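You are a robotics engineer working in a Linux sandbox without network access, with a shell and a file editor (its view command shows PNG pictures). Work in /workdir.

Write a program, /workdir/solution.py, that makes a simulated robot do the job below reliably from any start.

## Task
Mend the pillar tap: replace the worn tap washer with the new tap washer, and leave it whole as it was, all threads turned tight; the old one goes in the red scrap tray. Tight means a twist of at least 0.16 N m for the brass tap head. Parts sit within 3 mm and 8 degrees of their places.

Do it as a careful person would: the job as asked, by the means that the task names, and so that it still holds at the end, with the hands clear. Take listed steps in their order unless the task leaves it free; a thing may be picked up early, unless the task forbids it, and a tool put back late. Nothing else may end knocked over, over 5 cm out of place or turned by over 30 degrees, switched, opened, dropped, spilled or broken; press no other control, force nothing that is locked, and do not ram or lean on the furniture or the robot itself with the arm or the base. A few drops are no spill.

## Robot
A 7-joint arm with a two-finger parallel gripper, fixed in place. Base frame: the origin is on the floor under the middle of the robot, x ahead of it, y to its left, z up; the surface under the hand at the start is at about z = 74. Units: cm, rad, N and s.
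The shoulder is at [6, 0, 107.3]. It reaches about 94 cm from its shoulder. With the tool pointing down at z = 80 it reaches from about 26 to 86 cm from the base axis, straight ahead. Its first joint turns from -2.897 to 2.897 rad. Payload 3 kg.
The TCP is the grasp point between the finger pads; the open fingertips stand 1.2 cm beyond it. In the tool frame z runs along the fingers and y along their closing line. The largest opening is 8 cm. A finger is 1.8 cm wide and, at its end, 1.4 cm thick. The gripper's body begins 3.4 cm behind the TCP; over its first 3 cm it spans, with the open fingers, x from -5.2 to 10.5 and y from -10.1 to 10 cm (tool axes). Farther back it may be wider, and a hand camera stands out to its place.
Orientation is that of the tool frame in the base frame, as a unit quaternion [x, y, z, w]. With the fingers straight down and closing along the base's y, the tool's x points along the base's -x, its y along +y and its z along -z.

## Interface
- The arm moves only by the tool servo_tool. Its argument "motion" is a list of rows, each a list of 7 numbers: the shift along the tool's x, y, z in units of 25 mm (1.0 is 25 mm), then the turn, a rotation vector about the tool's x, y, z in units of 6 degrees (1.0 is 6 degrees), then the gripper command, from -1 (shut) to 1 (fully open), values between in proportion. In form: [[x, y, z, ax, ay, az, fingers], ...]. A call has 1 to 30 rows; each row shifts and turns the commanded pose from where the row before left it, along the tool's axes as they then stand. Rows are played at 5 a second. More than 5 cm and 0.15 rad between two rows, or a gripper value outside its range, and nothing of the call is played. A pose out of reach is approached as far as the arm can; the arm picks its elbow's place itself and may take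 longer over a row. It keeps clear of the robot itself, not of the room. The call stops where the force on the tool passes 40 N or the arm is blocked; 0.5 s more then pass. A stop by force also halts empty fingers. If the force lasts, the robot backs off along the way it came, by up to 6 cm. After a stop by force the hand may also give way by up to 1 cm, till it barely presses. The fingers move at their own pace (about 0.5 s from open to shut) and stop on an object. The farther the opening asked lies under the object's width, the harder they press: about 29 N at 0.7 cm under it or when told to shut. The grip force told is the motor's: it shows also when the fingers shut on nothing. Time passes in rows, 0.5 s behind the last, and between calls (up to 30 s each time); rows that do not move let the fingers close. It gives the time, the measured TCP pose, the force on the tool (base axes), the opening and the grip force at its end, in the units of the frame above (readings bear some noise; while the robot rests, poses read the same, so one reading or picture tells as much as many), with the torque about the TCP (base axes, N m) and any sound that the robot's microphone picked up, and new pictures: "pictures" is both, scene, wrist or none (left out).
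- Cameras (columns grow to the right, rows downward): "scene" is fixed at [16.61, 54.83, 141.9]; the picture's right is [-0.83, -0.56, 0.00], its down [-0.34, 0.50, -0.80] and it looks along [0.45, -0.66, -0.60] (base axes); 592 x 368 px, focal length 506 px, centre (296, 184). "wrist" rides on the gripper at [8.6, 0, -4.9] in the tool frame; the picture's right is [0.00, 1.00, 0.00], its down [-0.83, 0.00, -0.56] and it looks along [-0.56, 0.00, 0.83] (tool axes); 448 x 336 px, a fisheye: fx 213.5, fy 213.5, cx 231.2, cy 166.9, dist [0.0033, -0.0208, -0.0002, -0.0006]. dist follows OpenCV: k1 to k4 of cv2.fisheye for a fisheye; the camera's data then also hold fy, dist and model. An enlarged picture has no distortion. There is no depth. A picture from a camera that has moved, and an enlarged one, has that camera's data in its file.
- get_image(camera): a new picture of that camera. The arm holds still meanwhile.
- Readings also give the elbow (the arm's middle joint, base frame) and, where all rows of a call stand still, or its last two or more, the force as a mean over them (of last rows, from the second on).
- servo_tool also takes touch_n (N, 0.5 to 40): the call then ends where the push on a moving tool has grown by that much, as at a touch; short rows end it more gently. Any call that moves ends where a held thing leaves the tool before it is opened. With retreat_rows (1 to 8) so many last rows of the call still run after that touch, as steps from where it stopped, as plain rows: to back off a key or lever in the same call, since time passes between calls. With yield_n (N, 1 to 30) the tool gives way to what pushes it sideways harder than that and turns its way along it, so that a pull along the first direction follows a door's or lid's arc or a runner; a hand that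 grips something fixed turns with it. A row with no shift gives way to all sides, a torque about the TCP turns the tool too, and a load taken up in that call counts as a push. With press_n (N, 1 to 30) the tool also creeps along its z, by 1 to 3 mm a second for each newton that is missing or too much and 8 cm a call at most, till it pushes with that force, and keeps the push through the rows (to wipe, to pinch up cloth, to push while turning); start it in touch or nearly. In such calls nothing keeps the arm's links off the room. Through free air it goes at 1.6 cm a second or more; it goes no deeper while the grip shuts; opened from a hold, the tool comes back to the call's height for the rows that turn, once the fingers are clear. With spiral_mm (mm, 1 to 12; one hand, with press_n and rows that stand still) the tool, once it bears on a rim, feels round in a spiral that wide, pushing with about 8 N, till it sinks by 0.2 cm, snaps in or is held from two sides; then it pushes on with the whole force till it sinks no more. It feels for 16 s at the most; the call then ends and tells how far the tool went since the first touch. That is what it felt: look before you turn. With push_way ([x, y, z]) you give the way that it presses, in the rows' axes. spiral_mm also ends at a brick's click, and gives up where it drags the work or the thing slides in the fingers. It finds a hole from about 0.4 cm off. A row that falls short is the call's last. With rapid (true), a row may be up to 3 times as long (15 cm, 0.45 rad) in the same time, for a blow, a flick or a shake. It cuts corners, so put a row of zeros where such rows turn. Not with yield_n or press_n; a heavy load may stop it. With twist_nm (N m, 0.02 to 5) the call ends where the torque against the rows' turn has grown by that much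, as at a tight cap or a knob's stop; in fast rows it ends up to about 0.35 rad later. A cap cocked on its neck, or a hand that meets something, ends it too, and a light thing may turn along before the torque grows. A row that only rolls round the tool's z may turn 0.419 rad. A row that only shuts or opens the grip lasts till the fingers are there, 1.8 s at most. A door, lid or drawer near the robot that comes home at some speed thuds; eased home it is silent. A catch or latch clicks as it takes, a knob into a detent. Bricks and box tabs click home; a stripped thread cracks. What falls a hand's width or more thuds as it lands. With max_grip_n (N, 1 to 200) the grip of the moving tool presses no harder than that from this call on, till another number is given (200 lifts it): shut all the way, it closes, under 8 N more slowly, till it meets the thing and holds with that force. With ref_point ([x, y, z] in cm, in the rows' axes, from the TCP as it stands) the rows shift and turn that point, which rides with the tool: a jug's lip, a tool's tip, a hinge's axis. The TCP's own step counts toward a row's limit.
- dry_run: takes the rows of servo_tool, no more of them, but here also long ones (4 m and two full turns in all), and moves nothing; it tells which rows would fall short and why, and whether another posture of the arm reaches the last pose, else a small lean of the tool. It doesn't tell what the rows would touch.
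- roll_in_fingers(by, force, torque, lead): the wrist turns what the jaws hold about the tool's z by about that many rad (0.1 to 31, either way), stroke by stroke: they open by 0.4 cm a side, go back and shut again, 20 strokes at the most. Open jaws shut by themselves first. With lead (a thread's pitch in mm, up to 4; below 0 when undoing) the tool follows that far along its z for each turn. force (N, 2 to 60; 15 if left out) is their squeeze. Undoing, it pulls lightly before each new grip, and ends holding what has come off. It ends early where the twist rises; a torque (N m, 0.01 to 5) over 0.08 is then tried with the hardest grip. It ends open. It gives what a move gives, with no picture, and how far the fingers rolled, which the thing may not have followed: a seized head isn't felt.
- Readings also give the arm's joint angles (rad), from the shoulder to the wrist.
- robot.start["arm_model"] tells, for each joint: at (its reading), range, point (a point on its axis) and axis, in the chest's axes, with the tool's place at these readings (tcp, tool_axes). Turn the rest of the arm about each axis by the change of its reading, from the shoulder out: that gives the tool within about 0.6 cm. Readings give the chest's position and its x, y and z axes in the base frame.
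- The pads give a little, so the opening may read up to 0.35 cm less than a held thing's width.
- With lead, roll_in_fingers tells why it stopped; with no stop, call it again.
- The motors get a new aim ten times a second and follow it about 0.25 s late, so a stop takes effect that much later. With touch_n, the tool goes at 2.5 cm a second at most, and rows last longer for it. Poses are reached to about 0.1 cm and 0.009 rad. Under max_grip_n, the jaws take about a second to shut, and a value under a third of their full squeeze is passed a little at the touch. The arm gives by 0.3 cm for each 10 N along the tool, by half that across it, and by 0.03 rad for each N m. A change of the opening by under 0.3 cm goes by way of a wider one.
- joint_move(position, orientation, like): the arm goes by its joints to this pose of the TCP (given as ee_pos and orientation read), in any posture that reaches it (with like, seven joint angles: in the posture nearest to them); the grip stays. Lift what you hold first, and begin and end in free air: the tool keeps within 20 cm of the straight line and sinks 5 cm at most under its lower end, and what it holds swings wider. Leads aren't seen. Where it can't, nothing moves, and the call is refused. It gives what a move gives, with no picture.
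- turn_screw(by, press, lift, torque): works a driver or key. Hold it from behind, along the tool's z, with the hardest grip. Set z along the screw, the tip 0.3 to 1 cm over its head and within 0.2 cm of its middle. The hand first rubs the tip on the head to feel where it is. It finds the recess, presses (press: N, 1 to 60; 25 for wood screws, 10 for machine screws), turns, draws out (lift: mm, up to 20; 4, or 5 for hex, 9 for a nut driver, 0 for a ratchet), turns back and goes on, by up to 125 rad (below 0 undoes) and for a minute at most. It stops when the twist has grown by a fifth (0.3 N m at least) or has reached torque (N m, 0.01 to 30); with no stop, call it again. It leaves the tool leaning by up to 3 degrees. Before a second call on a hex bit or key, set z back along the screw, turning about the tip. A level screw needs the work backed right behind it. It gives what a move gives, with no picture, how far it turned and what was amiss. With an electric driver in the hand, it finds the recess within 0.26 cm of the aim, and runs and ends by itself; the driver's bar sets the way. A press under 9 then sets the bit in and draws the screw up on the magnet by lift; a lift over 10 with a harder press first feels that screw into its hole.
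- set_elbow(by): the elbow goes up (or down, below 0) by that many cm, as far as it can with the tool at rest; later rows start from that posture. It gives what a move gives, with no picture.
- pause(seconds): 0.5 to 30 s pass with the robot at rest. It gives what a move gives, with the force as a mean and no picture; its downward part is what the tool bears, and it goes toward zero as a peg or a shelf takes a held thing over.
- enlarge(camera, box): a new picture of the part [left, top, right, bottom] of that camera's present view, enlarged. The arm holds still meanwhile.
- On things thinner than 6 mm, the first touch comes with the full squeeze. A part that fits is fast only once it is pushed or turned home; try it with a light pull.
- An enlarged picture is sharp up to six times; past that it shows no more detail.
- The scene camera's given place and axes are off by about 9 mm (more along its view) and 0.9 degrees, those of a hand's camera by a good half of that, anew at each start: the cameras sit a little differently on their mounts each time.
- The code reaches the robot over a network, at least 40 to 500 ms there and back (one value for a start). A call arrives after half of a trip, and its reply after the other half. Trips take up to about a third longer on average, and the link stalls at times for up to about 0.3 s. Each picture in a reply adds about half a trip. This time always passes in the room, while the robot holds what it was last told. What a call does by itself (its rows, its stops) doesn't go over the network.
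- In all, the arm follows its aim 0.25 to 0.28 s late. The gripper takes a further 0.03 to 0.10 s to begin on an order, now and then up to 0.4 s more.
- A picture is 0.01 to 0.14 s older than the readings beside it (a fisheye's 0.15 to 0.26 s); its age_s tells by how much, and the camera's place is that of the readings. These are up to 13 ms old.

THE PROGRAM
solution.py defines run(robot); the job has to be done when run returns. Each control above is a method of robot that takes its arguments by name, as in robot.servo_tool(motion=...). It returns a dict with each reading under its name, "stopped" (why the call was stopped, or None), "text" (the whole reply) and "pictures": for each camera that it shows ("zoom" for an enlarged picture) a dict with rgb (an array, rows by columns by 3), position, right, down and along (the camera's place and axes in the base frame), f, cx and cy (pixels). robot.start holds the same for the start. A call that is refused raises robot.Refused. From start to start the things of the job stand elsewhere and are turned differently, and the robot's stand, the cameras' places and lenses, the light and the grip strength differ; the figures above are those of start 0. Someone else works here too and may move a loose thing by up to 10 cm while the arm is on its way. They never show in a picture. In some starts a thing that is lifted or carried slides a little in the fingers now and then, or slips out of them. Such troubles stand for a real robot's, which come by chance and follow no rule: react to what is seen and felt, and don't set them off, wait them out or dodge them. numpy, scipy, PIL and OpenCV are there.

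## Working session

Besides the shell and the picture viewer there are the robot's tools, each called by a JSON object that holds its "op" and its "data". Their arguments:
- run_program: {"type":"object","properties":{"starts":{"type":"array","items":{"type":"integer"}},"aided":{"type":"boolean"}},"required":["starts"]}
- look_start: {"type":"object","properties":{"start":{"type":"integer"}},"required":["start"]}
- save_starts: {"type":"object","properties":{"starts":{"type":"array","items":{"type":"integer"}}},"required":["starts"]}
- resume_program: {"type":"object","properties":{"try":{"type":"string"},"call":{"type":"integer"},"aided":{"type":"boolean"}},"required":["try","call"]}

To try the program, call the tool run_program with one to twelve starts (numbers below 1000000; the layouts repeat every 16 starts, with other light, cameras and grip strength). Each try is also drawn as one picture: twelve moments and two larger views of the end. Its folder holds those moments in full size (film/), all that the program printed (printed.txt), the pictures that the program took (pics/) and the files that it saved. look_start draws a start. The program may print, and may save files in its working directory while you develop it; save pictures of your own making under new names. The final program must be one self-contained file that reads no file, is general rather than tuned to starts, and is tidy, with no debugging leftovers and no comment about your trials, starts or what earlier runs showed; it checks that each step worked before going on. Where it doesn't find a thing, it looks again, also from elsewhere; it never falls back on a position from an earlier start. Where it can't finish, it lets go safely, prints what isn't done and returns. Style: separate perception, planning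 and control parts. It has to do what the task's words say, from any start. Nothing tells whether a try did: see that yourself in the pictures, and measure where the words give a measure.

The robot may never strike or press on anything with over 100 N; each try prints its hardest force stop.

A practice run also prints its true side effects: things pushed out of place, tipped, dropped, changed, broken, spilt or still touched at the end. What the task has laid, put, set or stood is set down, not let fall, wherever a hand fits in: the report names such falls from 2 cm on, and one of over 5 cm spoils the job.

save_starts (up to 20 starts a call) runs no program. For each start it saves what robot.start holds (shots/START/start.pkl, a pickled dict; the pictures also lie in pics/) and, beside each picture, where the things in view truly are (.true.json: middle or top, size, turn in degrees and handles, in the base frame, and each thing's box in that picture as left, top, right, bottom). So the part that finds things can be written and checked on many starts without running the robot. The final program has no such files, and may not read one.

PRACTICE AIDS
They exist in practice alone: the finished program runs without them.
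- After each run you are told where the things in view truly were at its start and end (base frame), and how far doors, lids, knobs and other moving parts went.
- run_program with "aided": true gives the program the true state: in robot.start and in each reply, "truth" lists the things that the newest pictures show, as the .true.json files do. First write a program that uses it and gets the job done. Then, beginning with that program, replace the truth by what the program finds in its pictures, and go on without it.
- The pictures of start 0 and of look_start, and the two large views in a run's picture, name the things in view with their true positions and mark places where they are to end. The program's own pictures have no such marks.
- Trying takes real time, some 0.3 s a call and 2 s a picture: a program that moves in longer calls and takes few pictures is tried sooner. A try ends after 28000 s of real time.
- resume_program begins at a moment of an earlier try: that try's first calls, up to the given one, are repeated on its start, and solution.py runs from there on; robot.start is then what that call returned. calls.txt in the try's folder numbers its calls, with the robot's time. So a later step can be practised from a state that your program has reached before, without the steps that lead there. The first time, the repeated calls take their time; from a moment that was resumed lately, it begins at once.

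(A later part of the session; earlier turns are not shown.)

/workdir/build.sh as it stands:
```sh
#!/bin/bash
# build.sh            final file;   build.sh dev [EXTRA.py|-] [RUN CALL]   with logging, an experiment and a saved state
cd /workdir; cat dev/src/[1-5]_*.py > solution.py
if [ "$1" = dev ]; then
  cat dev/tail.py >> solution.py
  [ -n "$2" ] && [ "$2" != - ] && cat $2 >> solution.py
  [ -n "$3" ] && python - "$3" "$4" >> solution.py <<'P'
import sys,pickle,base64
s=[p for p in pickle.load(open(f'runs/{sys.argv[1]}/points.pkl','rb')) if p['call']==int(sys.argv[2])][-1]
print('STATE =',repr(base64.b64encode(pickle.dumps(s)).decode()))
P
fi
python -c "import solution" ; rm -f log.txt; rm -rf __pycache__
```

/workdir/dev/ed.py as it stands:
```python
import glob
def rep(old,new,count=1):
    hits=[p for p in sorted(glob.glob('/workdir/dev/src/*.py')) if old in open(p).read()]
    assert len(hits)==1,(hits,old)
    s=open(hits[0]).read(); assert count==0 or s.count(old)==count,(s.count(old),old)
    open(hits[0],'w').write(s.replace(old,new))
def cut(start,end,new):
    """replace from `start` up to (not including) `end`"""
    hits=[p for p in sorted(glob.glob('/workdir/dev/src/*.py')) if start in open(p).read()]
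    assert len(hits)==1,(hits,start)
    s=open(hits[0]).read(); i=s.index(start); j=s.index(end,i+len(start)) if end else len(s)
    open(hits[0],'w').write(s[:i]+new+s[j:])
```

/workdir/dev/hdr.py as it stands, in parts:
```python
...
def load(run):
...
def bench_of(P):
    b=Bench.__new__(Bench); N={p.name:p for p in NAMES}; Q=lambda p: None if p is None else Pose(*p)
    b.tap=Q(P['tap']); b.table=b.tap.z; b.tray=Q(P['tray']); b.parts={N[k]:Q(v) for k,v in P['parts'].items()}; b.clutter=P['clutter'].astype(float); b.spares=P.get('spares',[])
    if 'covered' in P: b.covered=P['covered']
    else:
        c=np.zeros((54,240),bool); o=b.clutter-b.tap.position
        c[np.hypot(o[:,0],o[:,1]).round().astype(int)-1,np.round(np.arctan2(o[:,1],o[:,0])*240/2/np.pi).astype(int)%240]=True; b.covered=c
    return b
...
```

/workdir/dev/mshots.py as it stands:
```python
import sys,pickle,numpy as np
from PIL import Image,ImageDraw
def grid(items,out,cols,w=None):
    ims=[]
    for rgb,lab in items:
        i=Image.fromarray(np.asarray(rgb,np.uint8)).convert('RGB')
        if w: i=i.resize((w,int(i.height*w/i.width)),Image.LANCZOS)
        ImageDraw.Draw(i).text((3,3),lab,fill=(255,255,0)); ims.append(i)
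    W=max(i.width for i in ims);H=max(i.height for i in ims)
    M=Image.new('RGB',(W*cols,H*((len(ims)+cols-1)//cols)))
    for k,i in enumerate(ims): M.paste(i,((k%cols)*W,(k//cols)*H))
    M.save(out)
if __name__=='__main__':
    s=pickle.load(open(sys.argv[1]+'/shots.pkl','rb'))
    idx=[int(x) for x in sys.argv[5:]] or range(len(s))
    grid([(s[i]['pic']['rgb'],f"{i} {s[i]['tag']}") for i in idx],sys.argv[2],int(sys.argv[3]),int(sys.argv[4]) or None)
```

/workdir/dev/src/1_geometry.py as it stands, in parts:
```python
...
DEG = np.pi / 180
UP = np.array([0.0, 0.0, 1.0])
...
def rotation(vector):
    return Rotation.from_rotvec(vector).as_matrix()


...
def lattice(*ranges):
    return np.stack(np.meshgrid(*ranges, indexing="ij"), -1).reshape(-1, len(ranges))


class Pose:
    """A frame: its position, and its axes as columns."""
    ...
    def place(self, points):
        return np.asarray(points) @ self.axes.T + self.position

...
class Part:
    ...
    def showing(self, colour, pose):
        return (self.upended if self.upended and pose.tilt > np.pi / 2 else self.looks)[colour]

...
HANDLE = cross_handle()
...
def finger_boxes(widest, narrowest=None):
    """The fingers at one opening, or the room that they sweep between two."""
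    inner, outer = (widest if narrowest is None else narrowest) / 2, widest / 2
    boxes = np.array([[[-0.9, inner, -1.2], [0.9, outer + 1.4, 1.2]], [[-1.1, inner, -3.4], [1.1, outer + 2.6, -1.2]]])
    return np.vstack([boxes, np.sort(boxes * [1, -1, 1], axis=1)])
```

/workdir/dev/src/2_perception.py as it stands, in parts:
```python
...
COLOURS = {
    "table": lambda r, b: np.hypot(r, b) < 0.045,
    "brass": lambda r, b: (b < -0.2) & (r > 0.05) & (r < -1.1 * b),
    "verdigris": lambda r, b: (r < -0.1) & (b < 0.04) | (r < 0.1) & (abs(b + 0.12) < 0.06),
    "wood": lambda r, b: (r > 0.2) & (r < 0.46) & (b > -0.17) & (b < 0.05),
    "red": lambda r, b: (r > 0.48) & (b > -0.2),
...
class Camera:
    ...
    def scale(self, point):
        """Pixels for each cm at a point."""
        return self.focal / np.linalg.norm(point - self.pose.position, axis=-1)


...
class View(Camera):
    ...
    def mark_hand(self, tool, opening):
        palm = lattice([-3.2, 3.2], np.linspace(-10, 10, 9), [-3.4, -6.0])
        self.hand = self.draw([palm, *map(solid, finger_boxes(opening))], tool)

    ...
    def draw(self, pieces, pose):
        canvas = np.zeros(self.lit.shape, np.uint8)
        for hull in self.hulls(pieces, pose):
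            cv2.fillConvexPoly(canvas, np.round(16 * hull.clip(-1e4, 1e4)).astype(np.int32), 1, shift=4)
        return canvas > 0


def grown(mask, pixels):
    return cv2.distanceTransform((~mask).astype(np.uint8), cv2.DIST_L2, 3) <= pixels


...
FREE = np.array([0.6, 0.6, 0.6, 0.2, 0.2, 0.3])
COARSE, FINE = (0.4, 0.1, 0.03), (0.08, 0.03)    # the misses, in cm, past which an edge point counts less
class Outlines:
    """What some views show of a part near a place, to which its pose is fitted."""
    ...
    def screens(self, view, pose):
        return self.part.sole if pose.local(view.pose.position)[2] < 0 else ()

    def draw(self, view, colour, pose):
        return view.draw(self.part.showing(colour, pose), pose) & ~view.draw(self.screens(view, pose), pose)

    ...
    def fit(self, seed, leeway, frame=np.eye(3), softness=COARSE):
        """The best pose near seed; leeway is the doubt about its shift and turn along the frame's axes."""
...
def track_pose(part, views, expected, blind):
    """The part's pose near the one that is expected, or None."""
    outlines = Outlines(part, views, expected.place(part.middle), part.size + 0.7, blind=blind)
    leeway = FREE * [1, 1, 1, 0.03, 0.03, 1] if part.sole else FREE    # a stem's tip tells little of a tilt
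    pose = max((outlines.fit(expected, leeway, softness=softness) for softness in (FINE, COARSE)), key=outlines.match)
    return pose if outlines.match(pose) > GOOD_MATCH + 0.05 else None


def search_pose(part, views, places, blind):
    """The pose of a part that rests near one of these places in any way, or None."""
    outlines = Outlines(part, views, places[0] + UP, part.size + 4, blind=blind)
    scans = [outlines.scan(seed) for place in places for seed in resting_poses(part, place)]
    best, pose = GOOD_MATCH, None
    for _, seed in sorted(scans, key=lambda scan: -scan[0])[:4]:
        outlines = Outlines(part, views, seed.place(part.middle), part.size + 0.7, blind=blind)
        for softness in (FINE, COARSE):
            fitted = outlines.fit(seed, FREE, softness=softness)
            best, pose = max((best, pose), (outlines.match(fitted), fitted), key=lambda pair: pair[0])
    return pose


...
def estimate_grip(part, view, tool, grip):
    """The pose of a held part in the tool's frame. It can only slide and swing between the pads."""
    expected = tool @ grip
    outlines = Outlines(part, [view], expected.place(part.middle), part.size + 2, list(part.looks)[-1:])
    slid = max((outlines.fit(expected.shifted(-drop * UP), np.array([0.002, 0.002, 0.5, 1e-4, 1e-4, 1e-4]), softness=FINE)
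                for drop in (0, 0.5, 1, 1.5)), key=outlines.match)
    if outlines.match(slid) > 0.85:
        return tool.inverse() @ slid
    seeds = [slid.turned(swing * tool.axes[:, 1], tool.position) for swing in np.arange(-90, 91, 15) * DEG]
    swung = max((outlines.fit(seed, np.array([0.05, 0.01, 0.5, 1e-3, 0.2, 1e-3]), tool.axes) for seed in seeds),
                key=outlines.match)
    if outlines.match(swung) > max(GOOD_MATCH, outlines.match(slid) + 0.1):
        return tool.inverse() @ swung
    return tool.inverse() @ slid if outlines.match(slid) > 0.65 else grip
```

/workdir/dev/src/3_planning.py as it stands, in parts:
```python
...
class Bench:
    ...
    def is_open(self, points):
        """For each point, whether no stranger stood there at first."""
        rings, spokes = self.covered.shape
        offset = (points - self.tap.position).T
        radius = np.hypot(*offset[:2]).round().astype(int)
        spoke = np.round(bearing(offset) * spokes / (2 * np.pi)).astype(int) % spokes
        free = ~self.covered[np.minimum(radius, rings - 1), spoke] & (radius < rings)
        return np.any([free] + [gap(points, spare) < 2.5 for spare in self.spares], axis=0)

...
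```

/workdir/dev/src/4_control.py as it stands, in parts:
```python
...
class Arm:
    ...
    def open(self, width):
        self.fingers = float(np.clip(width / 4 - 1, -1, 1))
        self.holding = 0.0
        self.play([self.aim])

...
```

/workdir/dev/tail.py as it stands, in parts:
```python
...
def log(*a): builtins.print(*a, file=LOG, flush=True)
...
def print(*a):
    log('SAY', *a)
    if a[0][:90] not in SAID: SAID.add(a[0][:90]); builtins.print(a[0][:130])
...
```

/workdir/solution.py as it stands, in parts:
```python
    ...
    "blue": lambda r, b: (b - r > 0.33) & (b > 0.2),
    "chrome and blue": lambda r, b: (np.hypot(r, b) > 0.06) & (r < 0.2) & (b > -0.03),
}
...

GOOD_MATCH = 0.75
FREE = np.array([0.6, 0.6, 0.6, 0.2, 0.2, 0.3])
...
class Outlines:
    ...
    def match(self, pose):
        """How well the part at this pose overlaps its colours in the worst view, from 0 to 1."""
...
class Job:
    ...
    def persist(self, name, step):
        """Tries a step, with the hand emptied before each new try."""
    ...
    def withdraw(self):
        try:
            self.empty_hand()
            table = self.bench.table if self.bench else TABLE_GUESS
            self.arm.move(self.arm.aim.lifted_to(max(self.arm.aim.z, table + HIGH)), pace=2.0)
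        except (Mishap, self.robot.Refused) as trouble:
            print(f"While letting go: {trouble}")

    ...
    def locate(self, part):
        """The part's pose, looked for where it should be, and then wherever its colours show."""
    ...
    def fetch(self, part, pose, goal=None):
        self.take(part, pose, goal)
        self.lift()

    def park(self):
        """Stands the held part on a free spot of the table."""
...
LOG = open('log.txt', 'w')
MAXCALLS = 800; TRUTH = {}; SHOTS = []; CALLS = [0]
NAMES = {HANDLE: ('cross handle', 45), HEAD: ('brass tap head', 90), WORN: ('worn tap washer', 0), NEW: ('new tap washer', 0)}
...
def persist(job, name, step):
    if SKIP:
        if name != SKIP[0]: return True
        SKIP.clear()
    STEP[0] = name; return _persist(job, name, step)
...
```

View /workdir/tmp/m.png

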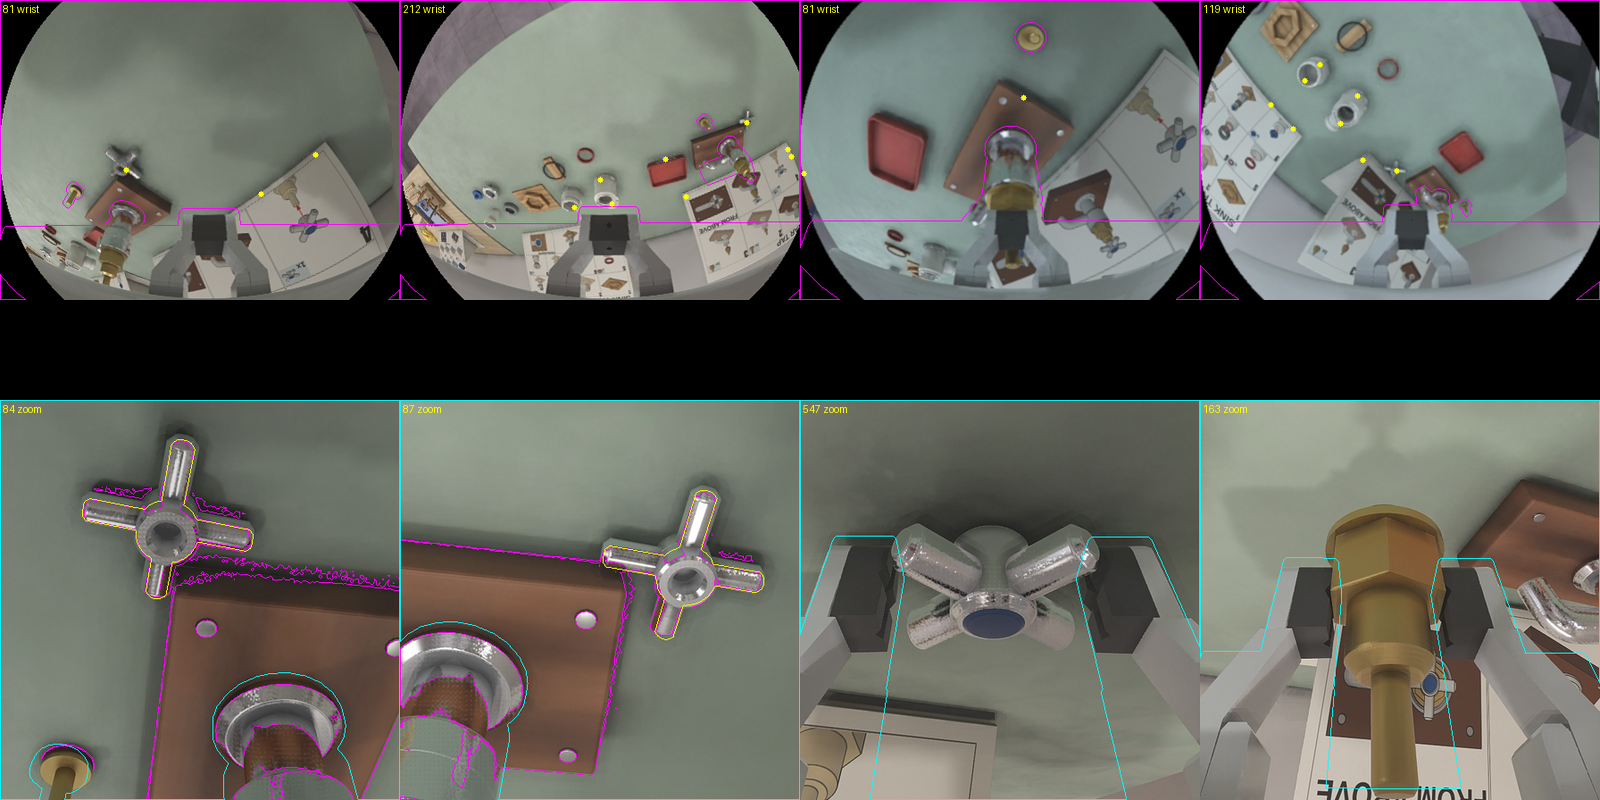

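```bash
cd /workdir && python - <<'P'
import sys; sys.path.insert(0,'dev')
from ed import *
rep('''        palm = lattice([-3.2, 3.2], np.linspace(-10, 10, 9), [-3.4, -6.0])
        self.hand = self.draw([palm, *map(solid, finger_boxes(opening))], tool)''','''        palm = [lattice([-3.2, 3.2], [side, side + 2], [-3.4, -6.0]) for side in range(-10, 10, 2)]
        self.hand = self.draw([*palm, *map(solid, finger_boxes(opening))], tool)''')
rep('''        free = ~self.covered[np.minimum(radius, rings - 1), spoke] & (radius < rings)
''','''        fringed = cv2.dilate(self.covered.astype(np.uint8), np.ones((3, 3))) > 0
        free = ~fringed[np.clip(radius - 1, 0, rings - 1), spoke] & (radius < rings)
''')
P
cat > tmp/a.py <<'P'
exec(open('/workdir/dev/hdr.py').read())
import re
cases=[]
for run in ('021_start2','021_start3','021_start4','021_start5','021_start6','021_start7','021_start1'):
    S,P=load(run); b=bench_of(P); b.parts={}
    L=open(glob.glob(f'runs/{run}/log.txt')[0]).read()
    calls=[int(c) for c in re.findall(r'EST handle at call (\d+)',L)][1:2 if run!='021_start4' else 1]+([87] if run=='021_start4' else [])
    for c in calls:
        two=[s for s in S if s['call']<=c][-2:]; t=two[-1]['K']['cross handle']
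        for s in two: s['view'].mark_hand(s['tool'],0 if run=='021_start4' else 4.8)
        axes=rotation((t['yaw']+45)*DEG*UP)@rotation([0,t['tilt']*DEG,0]); pose=Pose(np.array(t['centre'])-axes@HANDLE.middle,axes)
        cases.append((run,[s['view'] for s in two],pose,b))
for name,f in (('old',COLOURS['chrome']),('.075',lambda r,b:(np.hypot(r,b)>0.075)&(r<0.2)&(b>-0.03)),('r+b>.08',lambda r,b:(r+b>0.08)&(r<0.2)&(b>-0.01)),('r+b>.1',lambda r,b:(r+b>0.10)&(r<0.2)&(b>0.0)),('r+b>.07,b>.01',lambda r,b:(r+b>0.07)&(r<0.2)&(b>0.01))):
    COLOURS['chrome']=f; out=[]
    for run,views,pose,b in cases:
        o=Outlines(HANDLE,views,pose.place(HANDLE.middle),3.5,['chrome'],blind=b.screens(HANDLE)); p=o.fit(pose,FREE,softness=FINE)
        iou=[]
        for v,c,m,h in o.masks:
            d=o.draw(v,c,p)&h; n=m&grown(d,0.5*v.scale(p.position)); iou.append((d&m).sum()/(d|n).sum())
        out.append(f"{min(iou):.2f}/{np.linalg.norm(p.position-pose.position):.2f}")
    print(name,out)
for run,views,pose,b in cases:
    v=views[0]; d=v.draw(HANDLE.showing('chrome',pose),pose); print(run,np.percentile(v.hue[d],[10,50,90],axis=0).T.tolist().__repr__()[:0],np.percentile(v.hue[d],[10,50,90],axis=0).T.ravel())
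P
python tmp/a.py
```

```text
old ['0.90/0.13', '0.87/0.10', '0.74/0.07', '0.91/0.03', '0.88/0.08', '0.88/0.07', '0.90/0.11']
.075 ['0.83/0.10', '0.87/0.10', '0.78/0.07', '0.90/0.03', '0.87/0.08', '0.88/0.08', '0.89/0.11']
r+b>.08 ['0.90/0.13', '0.87/0.10', '0.75/0.08', '0.91/0.04', '0.89/0.08', '0.88/0.07', '0.90/0.10']
r+b>.1 ['0.85/0.11', '0.87/0.10', '0.78/0.09', '0.90/0.04', '0.87/0.08', '0.88/0.08', '0.89/0.11']
r+b>.07,b>.01 ['0.90/0.12', '0.85/0.11', '0.75/0.09', '0.91/0.05', '0.89/0.09', '0.88/0.07', '0.91/0.10']
021_start2  [-0.22  0.07  0.1   0.01  0.07  0.45]
021_start3  [-0.19  0.09  0.11  0.02  0.06  0.47]
021_start4  [0.05 0.09 0.11 0.02 0.08 0.1 ]
021_start5  [-0.25  0.08  0.11  0.02  0.07  0.5 ]
021_start6  [-0.25  0.07  0.1   0.02  0.07  0.49]
021_start7  [-0.28  0.08  0.11  0.03  0.07  0.51]
021_start1  [-0.23  0.07  0.1   0.03  0.07  0.45]
```

```bash
cd /workdir && python - <<'P'
import sys; sys.path.insert(0,'dev')
from ed import *
rep("(np.hypot(r, b) > 0.06) & (r < 0.2) & (b > -0.03)","(r + b > 0.09) & (r < 0.2) & (b > 0)")
rep("GOOD_MATCH = 0.75","FAIR_MATCH, GOOD_MATCH = 0.68, 0.8")
rep("outlines.match(pose) > GOOD_MATCH + 0.05 else None","outlines.match(pose) > GOOD_MATCH else None")
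rep("best, pose = GOOD_MATCH, None","best, pose = FAIR_MATCH, None")
rep("max(GOOD_MATCH, outlines.match(slid) + 0.1)","max(GOOD_MATCH, outlines.match(slid) + 0.08)")
rep("if outlines.match(slid) > 0.65 else grip","if outlines.match(slid) > FAIR_MATCH else grip")
P
cat > dev/x_fetch.py <<'P'
def EXPERIMENT(job):
    part = PART
    def step():
        job.fetch(part, job.locate(part), job.homes.get(part))
        log('FETCHED'); job.park(); job.locate(part)
    SKIP.clear(); job.persist('fetch', step); job.withdraw()
P
(echo "PART = HANDLE"; cat dev/x_fetch.py) > tmp/x.py; bash build.sh dev tmp/x.py 021_start4 78; sed -i 's/^MAXCALLS = 800/MAXCALLS = 300/' solution.py
```

```text
(no output)
```

{"op": "resume_program", "data": {"try": "021_start4", "call": 78, "aided": true}}

```text
start 4: the program ran to its end; ended at 374 s after 222 calls; force stops 0; side effects: none; picture: runs/023_start4/film.png
truly, at the start (base frame, cm): new tap washer middle [45.9, 43.9, 75.7], turned -61.0 degrees; brass tap head middle [47.9, 53.6, 85.1], turned -45.0 degrees; cross handle middle [47.9, 53.6, 88.2], turned -45.0 degrees; scrap tray top [61.6, 43.3, 74.4], turned -49.0 degrees; red seal middle [65.3, 22.1, 74.6], turned -45.0 degrees; trap body middle [72.6, 30.9, 77.6], turned 45.0 degrees; red scrap tray middle [61.6, 43.3, 74.9], turned -49.0 degrees; black sealing ring middle [72.7, 16.1, 75.2], turned -45.0 degrees; seal rest middle [72.7, 16.1, 74.5], turned -45.0 degrees
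truly, at the end (base frame, cm): brass tap head middle [47.9, 53.6, 85.1], turned -45.0 degrees; cross handle middle [25.6, 75.5, 75.0], turned 93.0 degrees; scrap tray top [61.6, 43.3, 74.4], turned -49.0 degrees; tap leaflet middle [57.9, 74.1, 87.3], turned -40.0 degrees
While trying to fetch: the handle has moved
While trying to fetch: the part slipped out of the fingers
LLS[0] > MAXCALLS: raise RuntimeError('too many calls')
                            ^^^^^^^^^^^^^^^^^^^^^^^^^^^^^^^^^^^^
RuntimeEr
```

```bash
cd /workdir && ls && wc -l dev/src/* && cat build.sh && cat dev/tail.py && cat dev/x_fetch.py
```

```text
build.sh
c.sh
dev
f.sh
l.sh
mont.py
pics
runs
shots
show.sh
solution.py
start0
tmp
  245 dev/src/1_geometry.py
  389 dev/src/2_perception.py
  287 dev/src/3_planning.py
  125 dev/src/4_control.py
  490 dev/src/5_job.py
 1536 total
#!/bin/bash
# build.sh            final file;   build.sh dev [EXTRA.py|-] [RUN CALL]   with logging, an experiment and a saved state
cd /workdir; cat dev/src/[1-5]_*.py > solution.py
if [ "$1" = dev ]; then
  cat dev/tail.py >> solution.py
  [ -n "$2" ] && [ "$2" != - ] && cat $2 >> solution.py
  [ -n "$3" ] && python - "$3" "$4" >> solution.py <<'P'
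import sys,pickle,base64
s=[p for p in pickle.load(open(f'runs/{sys.argv[1]}/points.pkl','rb')) if p['call']==int(sys.argv[2])][-1]
print('STATE =',repr(base64.b64encode(pickle.dumps(s)).decode()))
P
fi
python -c "import solution" ; rm -f log.txt; rm -rf __pycache__


# ------------------------------------------------------------------ dev only
import builtins, pickle, time, traceback, base64
np.set_printoptions(precision=2, suppress=True, linewidth=220)
LOG = open('log.txt', 'w')
MAXCALLS = 800; TRUTH = {}; SHOTS = []; CALLS = [0]
NAMES = {HANDLE: ('cross handle', 45), HEAD: ('brass tap head', 90), WORN: ('worn tap washer', 0), NEW: ('new tap washer', 0)}
def log(*a): builtins.print(*a, file=LOG, flush=True)
SAID = set()
def print(*a):
    log('SAY', *a)
    if a[0][:90] not in SAID: SAID.add(a[0][:90]); builtins.print(a[0][:130])
class Spy:
    def __init__(s, r): s.r = r; s.last = s.start = r.start; s.Refused = r.Refused
    def __getattr__(s, name):
        def call(**k):
            CALLS[0] += 1
            if CALLS[0] > MAXCALLS: raise RuntimeError('too many calls')
            l = getattr(s.r, name)(**k)
            if l.get('ee_pos') is not None: s.last = l
            for t in l.get('truth', []):
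                if 'centre' in t: TRUTH[t['name']] = t
            for c, p in (l.get('pictures') or {}).items():
                SHOTS.append(dict(pic=p, tag=f'{CALLS[0]} {c}', K=dict(TRUTH), w=s.last['width'], p=s.last['ee_pos'], q=s.last['orientation']))
            opts = {a: b for a, b in k.items() if a != 'motion'}
            if name == 'servo_tool':
                P = Pose(l['ee_pos'], Rotation.from_quat(l['orientation']).as_matrix())
                heard = [x for x in l['text'].split('\n') if x.startswith('heard')]
                log(f"  {CALLS[0]} n={len(k['motion'])} {opts or ''} p={P.position} a={(tool_angles(P)/DEG).round(1)} F={l['force']} Tz={l['wrist_torque'][2]} w={l['width']} g={l['finger_force']}", (l['stopped'] or '')[:70], *heard)
            elif name == 'dry_run': log(f"  {CALLS[0]} dry", l['text'][:200].replace('\n', ' | '))
            return l
        return call
def against(part, pose):
    t = TRUTH.get(NAMES[part][0])
    if pose is None or t is None: return ''
    return f"err={pose.place(part.middle) - t['centre']} tilt={pose.tilt/DEG:.1f}/{t['tilt']} dyaw={wrapped(pose.yaw - (t['yaw'] + NAMES[part][1]) * DEG, part.symmetry)/DEG:.1f}"
def wrap(owner, name, after):
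    f = owner[name] if isinstance(owner, dict) else getattr(owner, name)
    def g(*a, **k):
        t0 = time.process_time(); r = f(*a, **k); after(r, time.process_time() - t0, *a); return r
    owner.__setitem__(name, g) if isinstance(owner, dict) else setattr(owner, name, g)
class LM(list):
    def __getitem__(s, i): v = max(s, default=0); s.clear(); return v
LASTMATCH = LM()
wrap(Outlines, 'match', lambda r, t, *a: LASTMATCH.append(r))
_still = Job.check_still
def still(job, *a):
    try: _still(job, *a)
    finally: m = LASTMATCH[0]; m and log(f'  still {m:.2f}')
Job.check_still = still
_grasp = Job.grasp
def grasp(job, part, pose, g):
    if g.width != part.grip_width or g.tool.tilt < 3: log('PINCH', part.name, 'at', pose.local(g.tool.position), 'angles', tool_angles(g.tool) / DEG, 'then', np.array(best_pitch(part, g.tool.inverse() @ pose)) / [1, DEG])
    _grasp(job, part, pose, g)
Job.grasp = grasp
for _n in ('track_pose', 'search_pose'): wrap(globals(), _n, lambda r, t, part, *a, _n=_n: log(f'EST{_n[0]} {part.name} at call {CALLS[0]}', None if r is None else r.position, against(part, r), f'match={LASTMATCH[0]:.2f} {t:.1f}s'))
def _grip(r, t, part, view, tool, grip):
    log(f'GRIP {part.name} at call {CALLS[0]}', None if r is None else f"shift={r.place(part.middle) - grip.place(part.middle)} swing={Rotation.from_matrix(r.axes @ grip.axes.T).as_rotvec()/DEG}", 'new', r and against(part, tool @ r), 'old', against(part, tool @ grip), f'match={LASTMATCH[0]:.2f} {t:.1f}s')
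wrap(globals(), 'estimate_grip', _grip)
wrap(globals(), 'calibrate', lambda r, t, s, c: log('CAL', len(s), r[0].position, Rotation.from_matrix(r[0].axes).as_rotvec() / DEG, 'cap', r[1], 'true', TRUTH.get('cross handle', {}).get('centre'), f'misfit {r[2]:.3f}'))
def pack(job):
    P = lambda p: None if p is None else (p.position, p.axes)
    b = job.bench
    return dict(call=CALLS[0], aim=P(job.arm.aim), fingers=job.arm.fingers, holding=job.arm.holding, hues=job.eyes.hues, mount=P(job.eyes.mounts['wrist']), on_tool=P(job.eyes.on_tool),
                lens={k: (v if k != 'rgb' else None) for k, v in job.eyes.lens.items()}, homes={k.name: P(v) for k, v in job.homes.items()}, lost={k.name: v for k, v in job.lost.items()},
                held=job.held and job.held.name, grip=P(job.grip), tap=P(b.tap), tray=P(b.tray), parts={k.name: P(v) for k, v in b.parts.items()}, covered=b.covered, spares=b.spares, clutter=b.clutter.astype(np.float16))
def unpack(robot, s):
    P = lambda p: None if p is None else Pose(*p); N = {p.name: p for p in NAMES}
    job = Job.__new__(Job); job.robot = robot; CALLS[0] = s['call']
    job.arm = a = Arm.__new__(Arm); a.robot = robot; a.reading = robot.start; a.aim = P(s['aim']); a.fingers = s['fingers']; a.holding = s['holding'] and robot.start['width']
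    job.eyes = e = Eyes.__new__(Eyes); e.robot, e.arm = robot, a; e.lens = dict(s['lens'], rgb=np.zeros((336, 448, 3))); e.on_tool = P(s['on_tool']); e.hues = s['hues']; e.mounts = dict(scene=Pose([0, 0, 0]), wrist=P(s['mount']))
    job.bench = b = Bench.__new__(Bench); b.tap = P(s['tap']); b.table = b.tap.z; b.tray = P(s['tray']); b.parts = {N[k]: P(v) for k, v in s['parts'].items()}; b.spares = s.get('spares', []); b.covered = s['covered'] if 'covered' in s else cover(b, s); b.clutter = s['clutter'].astype(float)
    job.homes = {N[k]: P(v) for k, v in s['homes'].items()}; job.lost = {N[k]: v for k, v in s['lost'].items()}; job.held = s['held'] and N[s['held']]; job.grip = P(s['grip'])
    for k, v in vars(FRESH).items():
        if k[0] != '_': vars(job).setdefault(k, v)
    return job
class FRESH: foiled = []; rethreads = 0
def cover(b, s):
    c = np.zeros((54, 240), bool); o = s['clutter'].astype(float) - b.tap.position
    c[np.hypot(o[:, 0], o[:, 1]).round().astype(int) - 1, np.round(np.arctan2(o[:, 1], o[:, 0]) * 240 / 2 / np.pi).astype(int) % 240] = True
    return c
POINTS = []; SKIP = []
_empty = Job.empty_hand; _persist = Job.persist; STEP = ['']
def persist(job, name, step):
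    if SKIP:
        if name != SKIP[0]: return True
        SKIP.clear()
    STEP[0] = name; return _persist(job, name, step)
def empty_hand(job):
    if job.bench is not None:
        POINTS.append(dict(pack(job), step=STEP[0])); log(f'STEP {STEP[0]} POINT call={CALLS[0]} t={job.arm.reading["t"]}')
    _empty(job)
Job.persist = persist; Job.empty_hand = empty_hand
STATE = None; EXPERIMENT = None
def run(robot):
    spy = Spy(robot)
    try:
        if STATE:
            s = pickle.loads(base64.b64decode(STATE)); job = unpack(spy, s); SKIP.append(s['step'])
        else: job = Job(spy)
        EXPERIMENT(job) if EXPERIMENT else job.run()
    except Exception:
        log(traceback.format_exc()); print(traceback.format_exc()[-150:])
    pickle.dump(POINTS, open('points.pkl', 'wb')); pickle.dump(SHOTS, open('shots.pkl', 'wb'))
def EXPERIMENT(job):
    part = PART
    def step():
        job.fetch(part, job.locate(part), job.homes.get(part))
        log('FETCHED'); job.park(); job.locate(part)
    SKIP.clear(); job.persist('fetch', step); job.withdraw()
```

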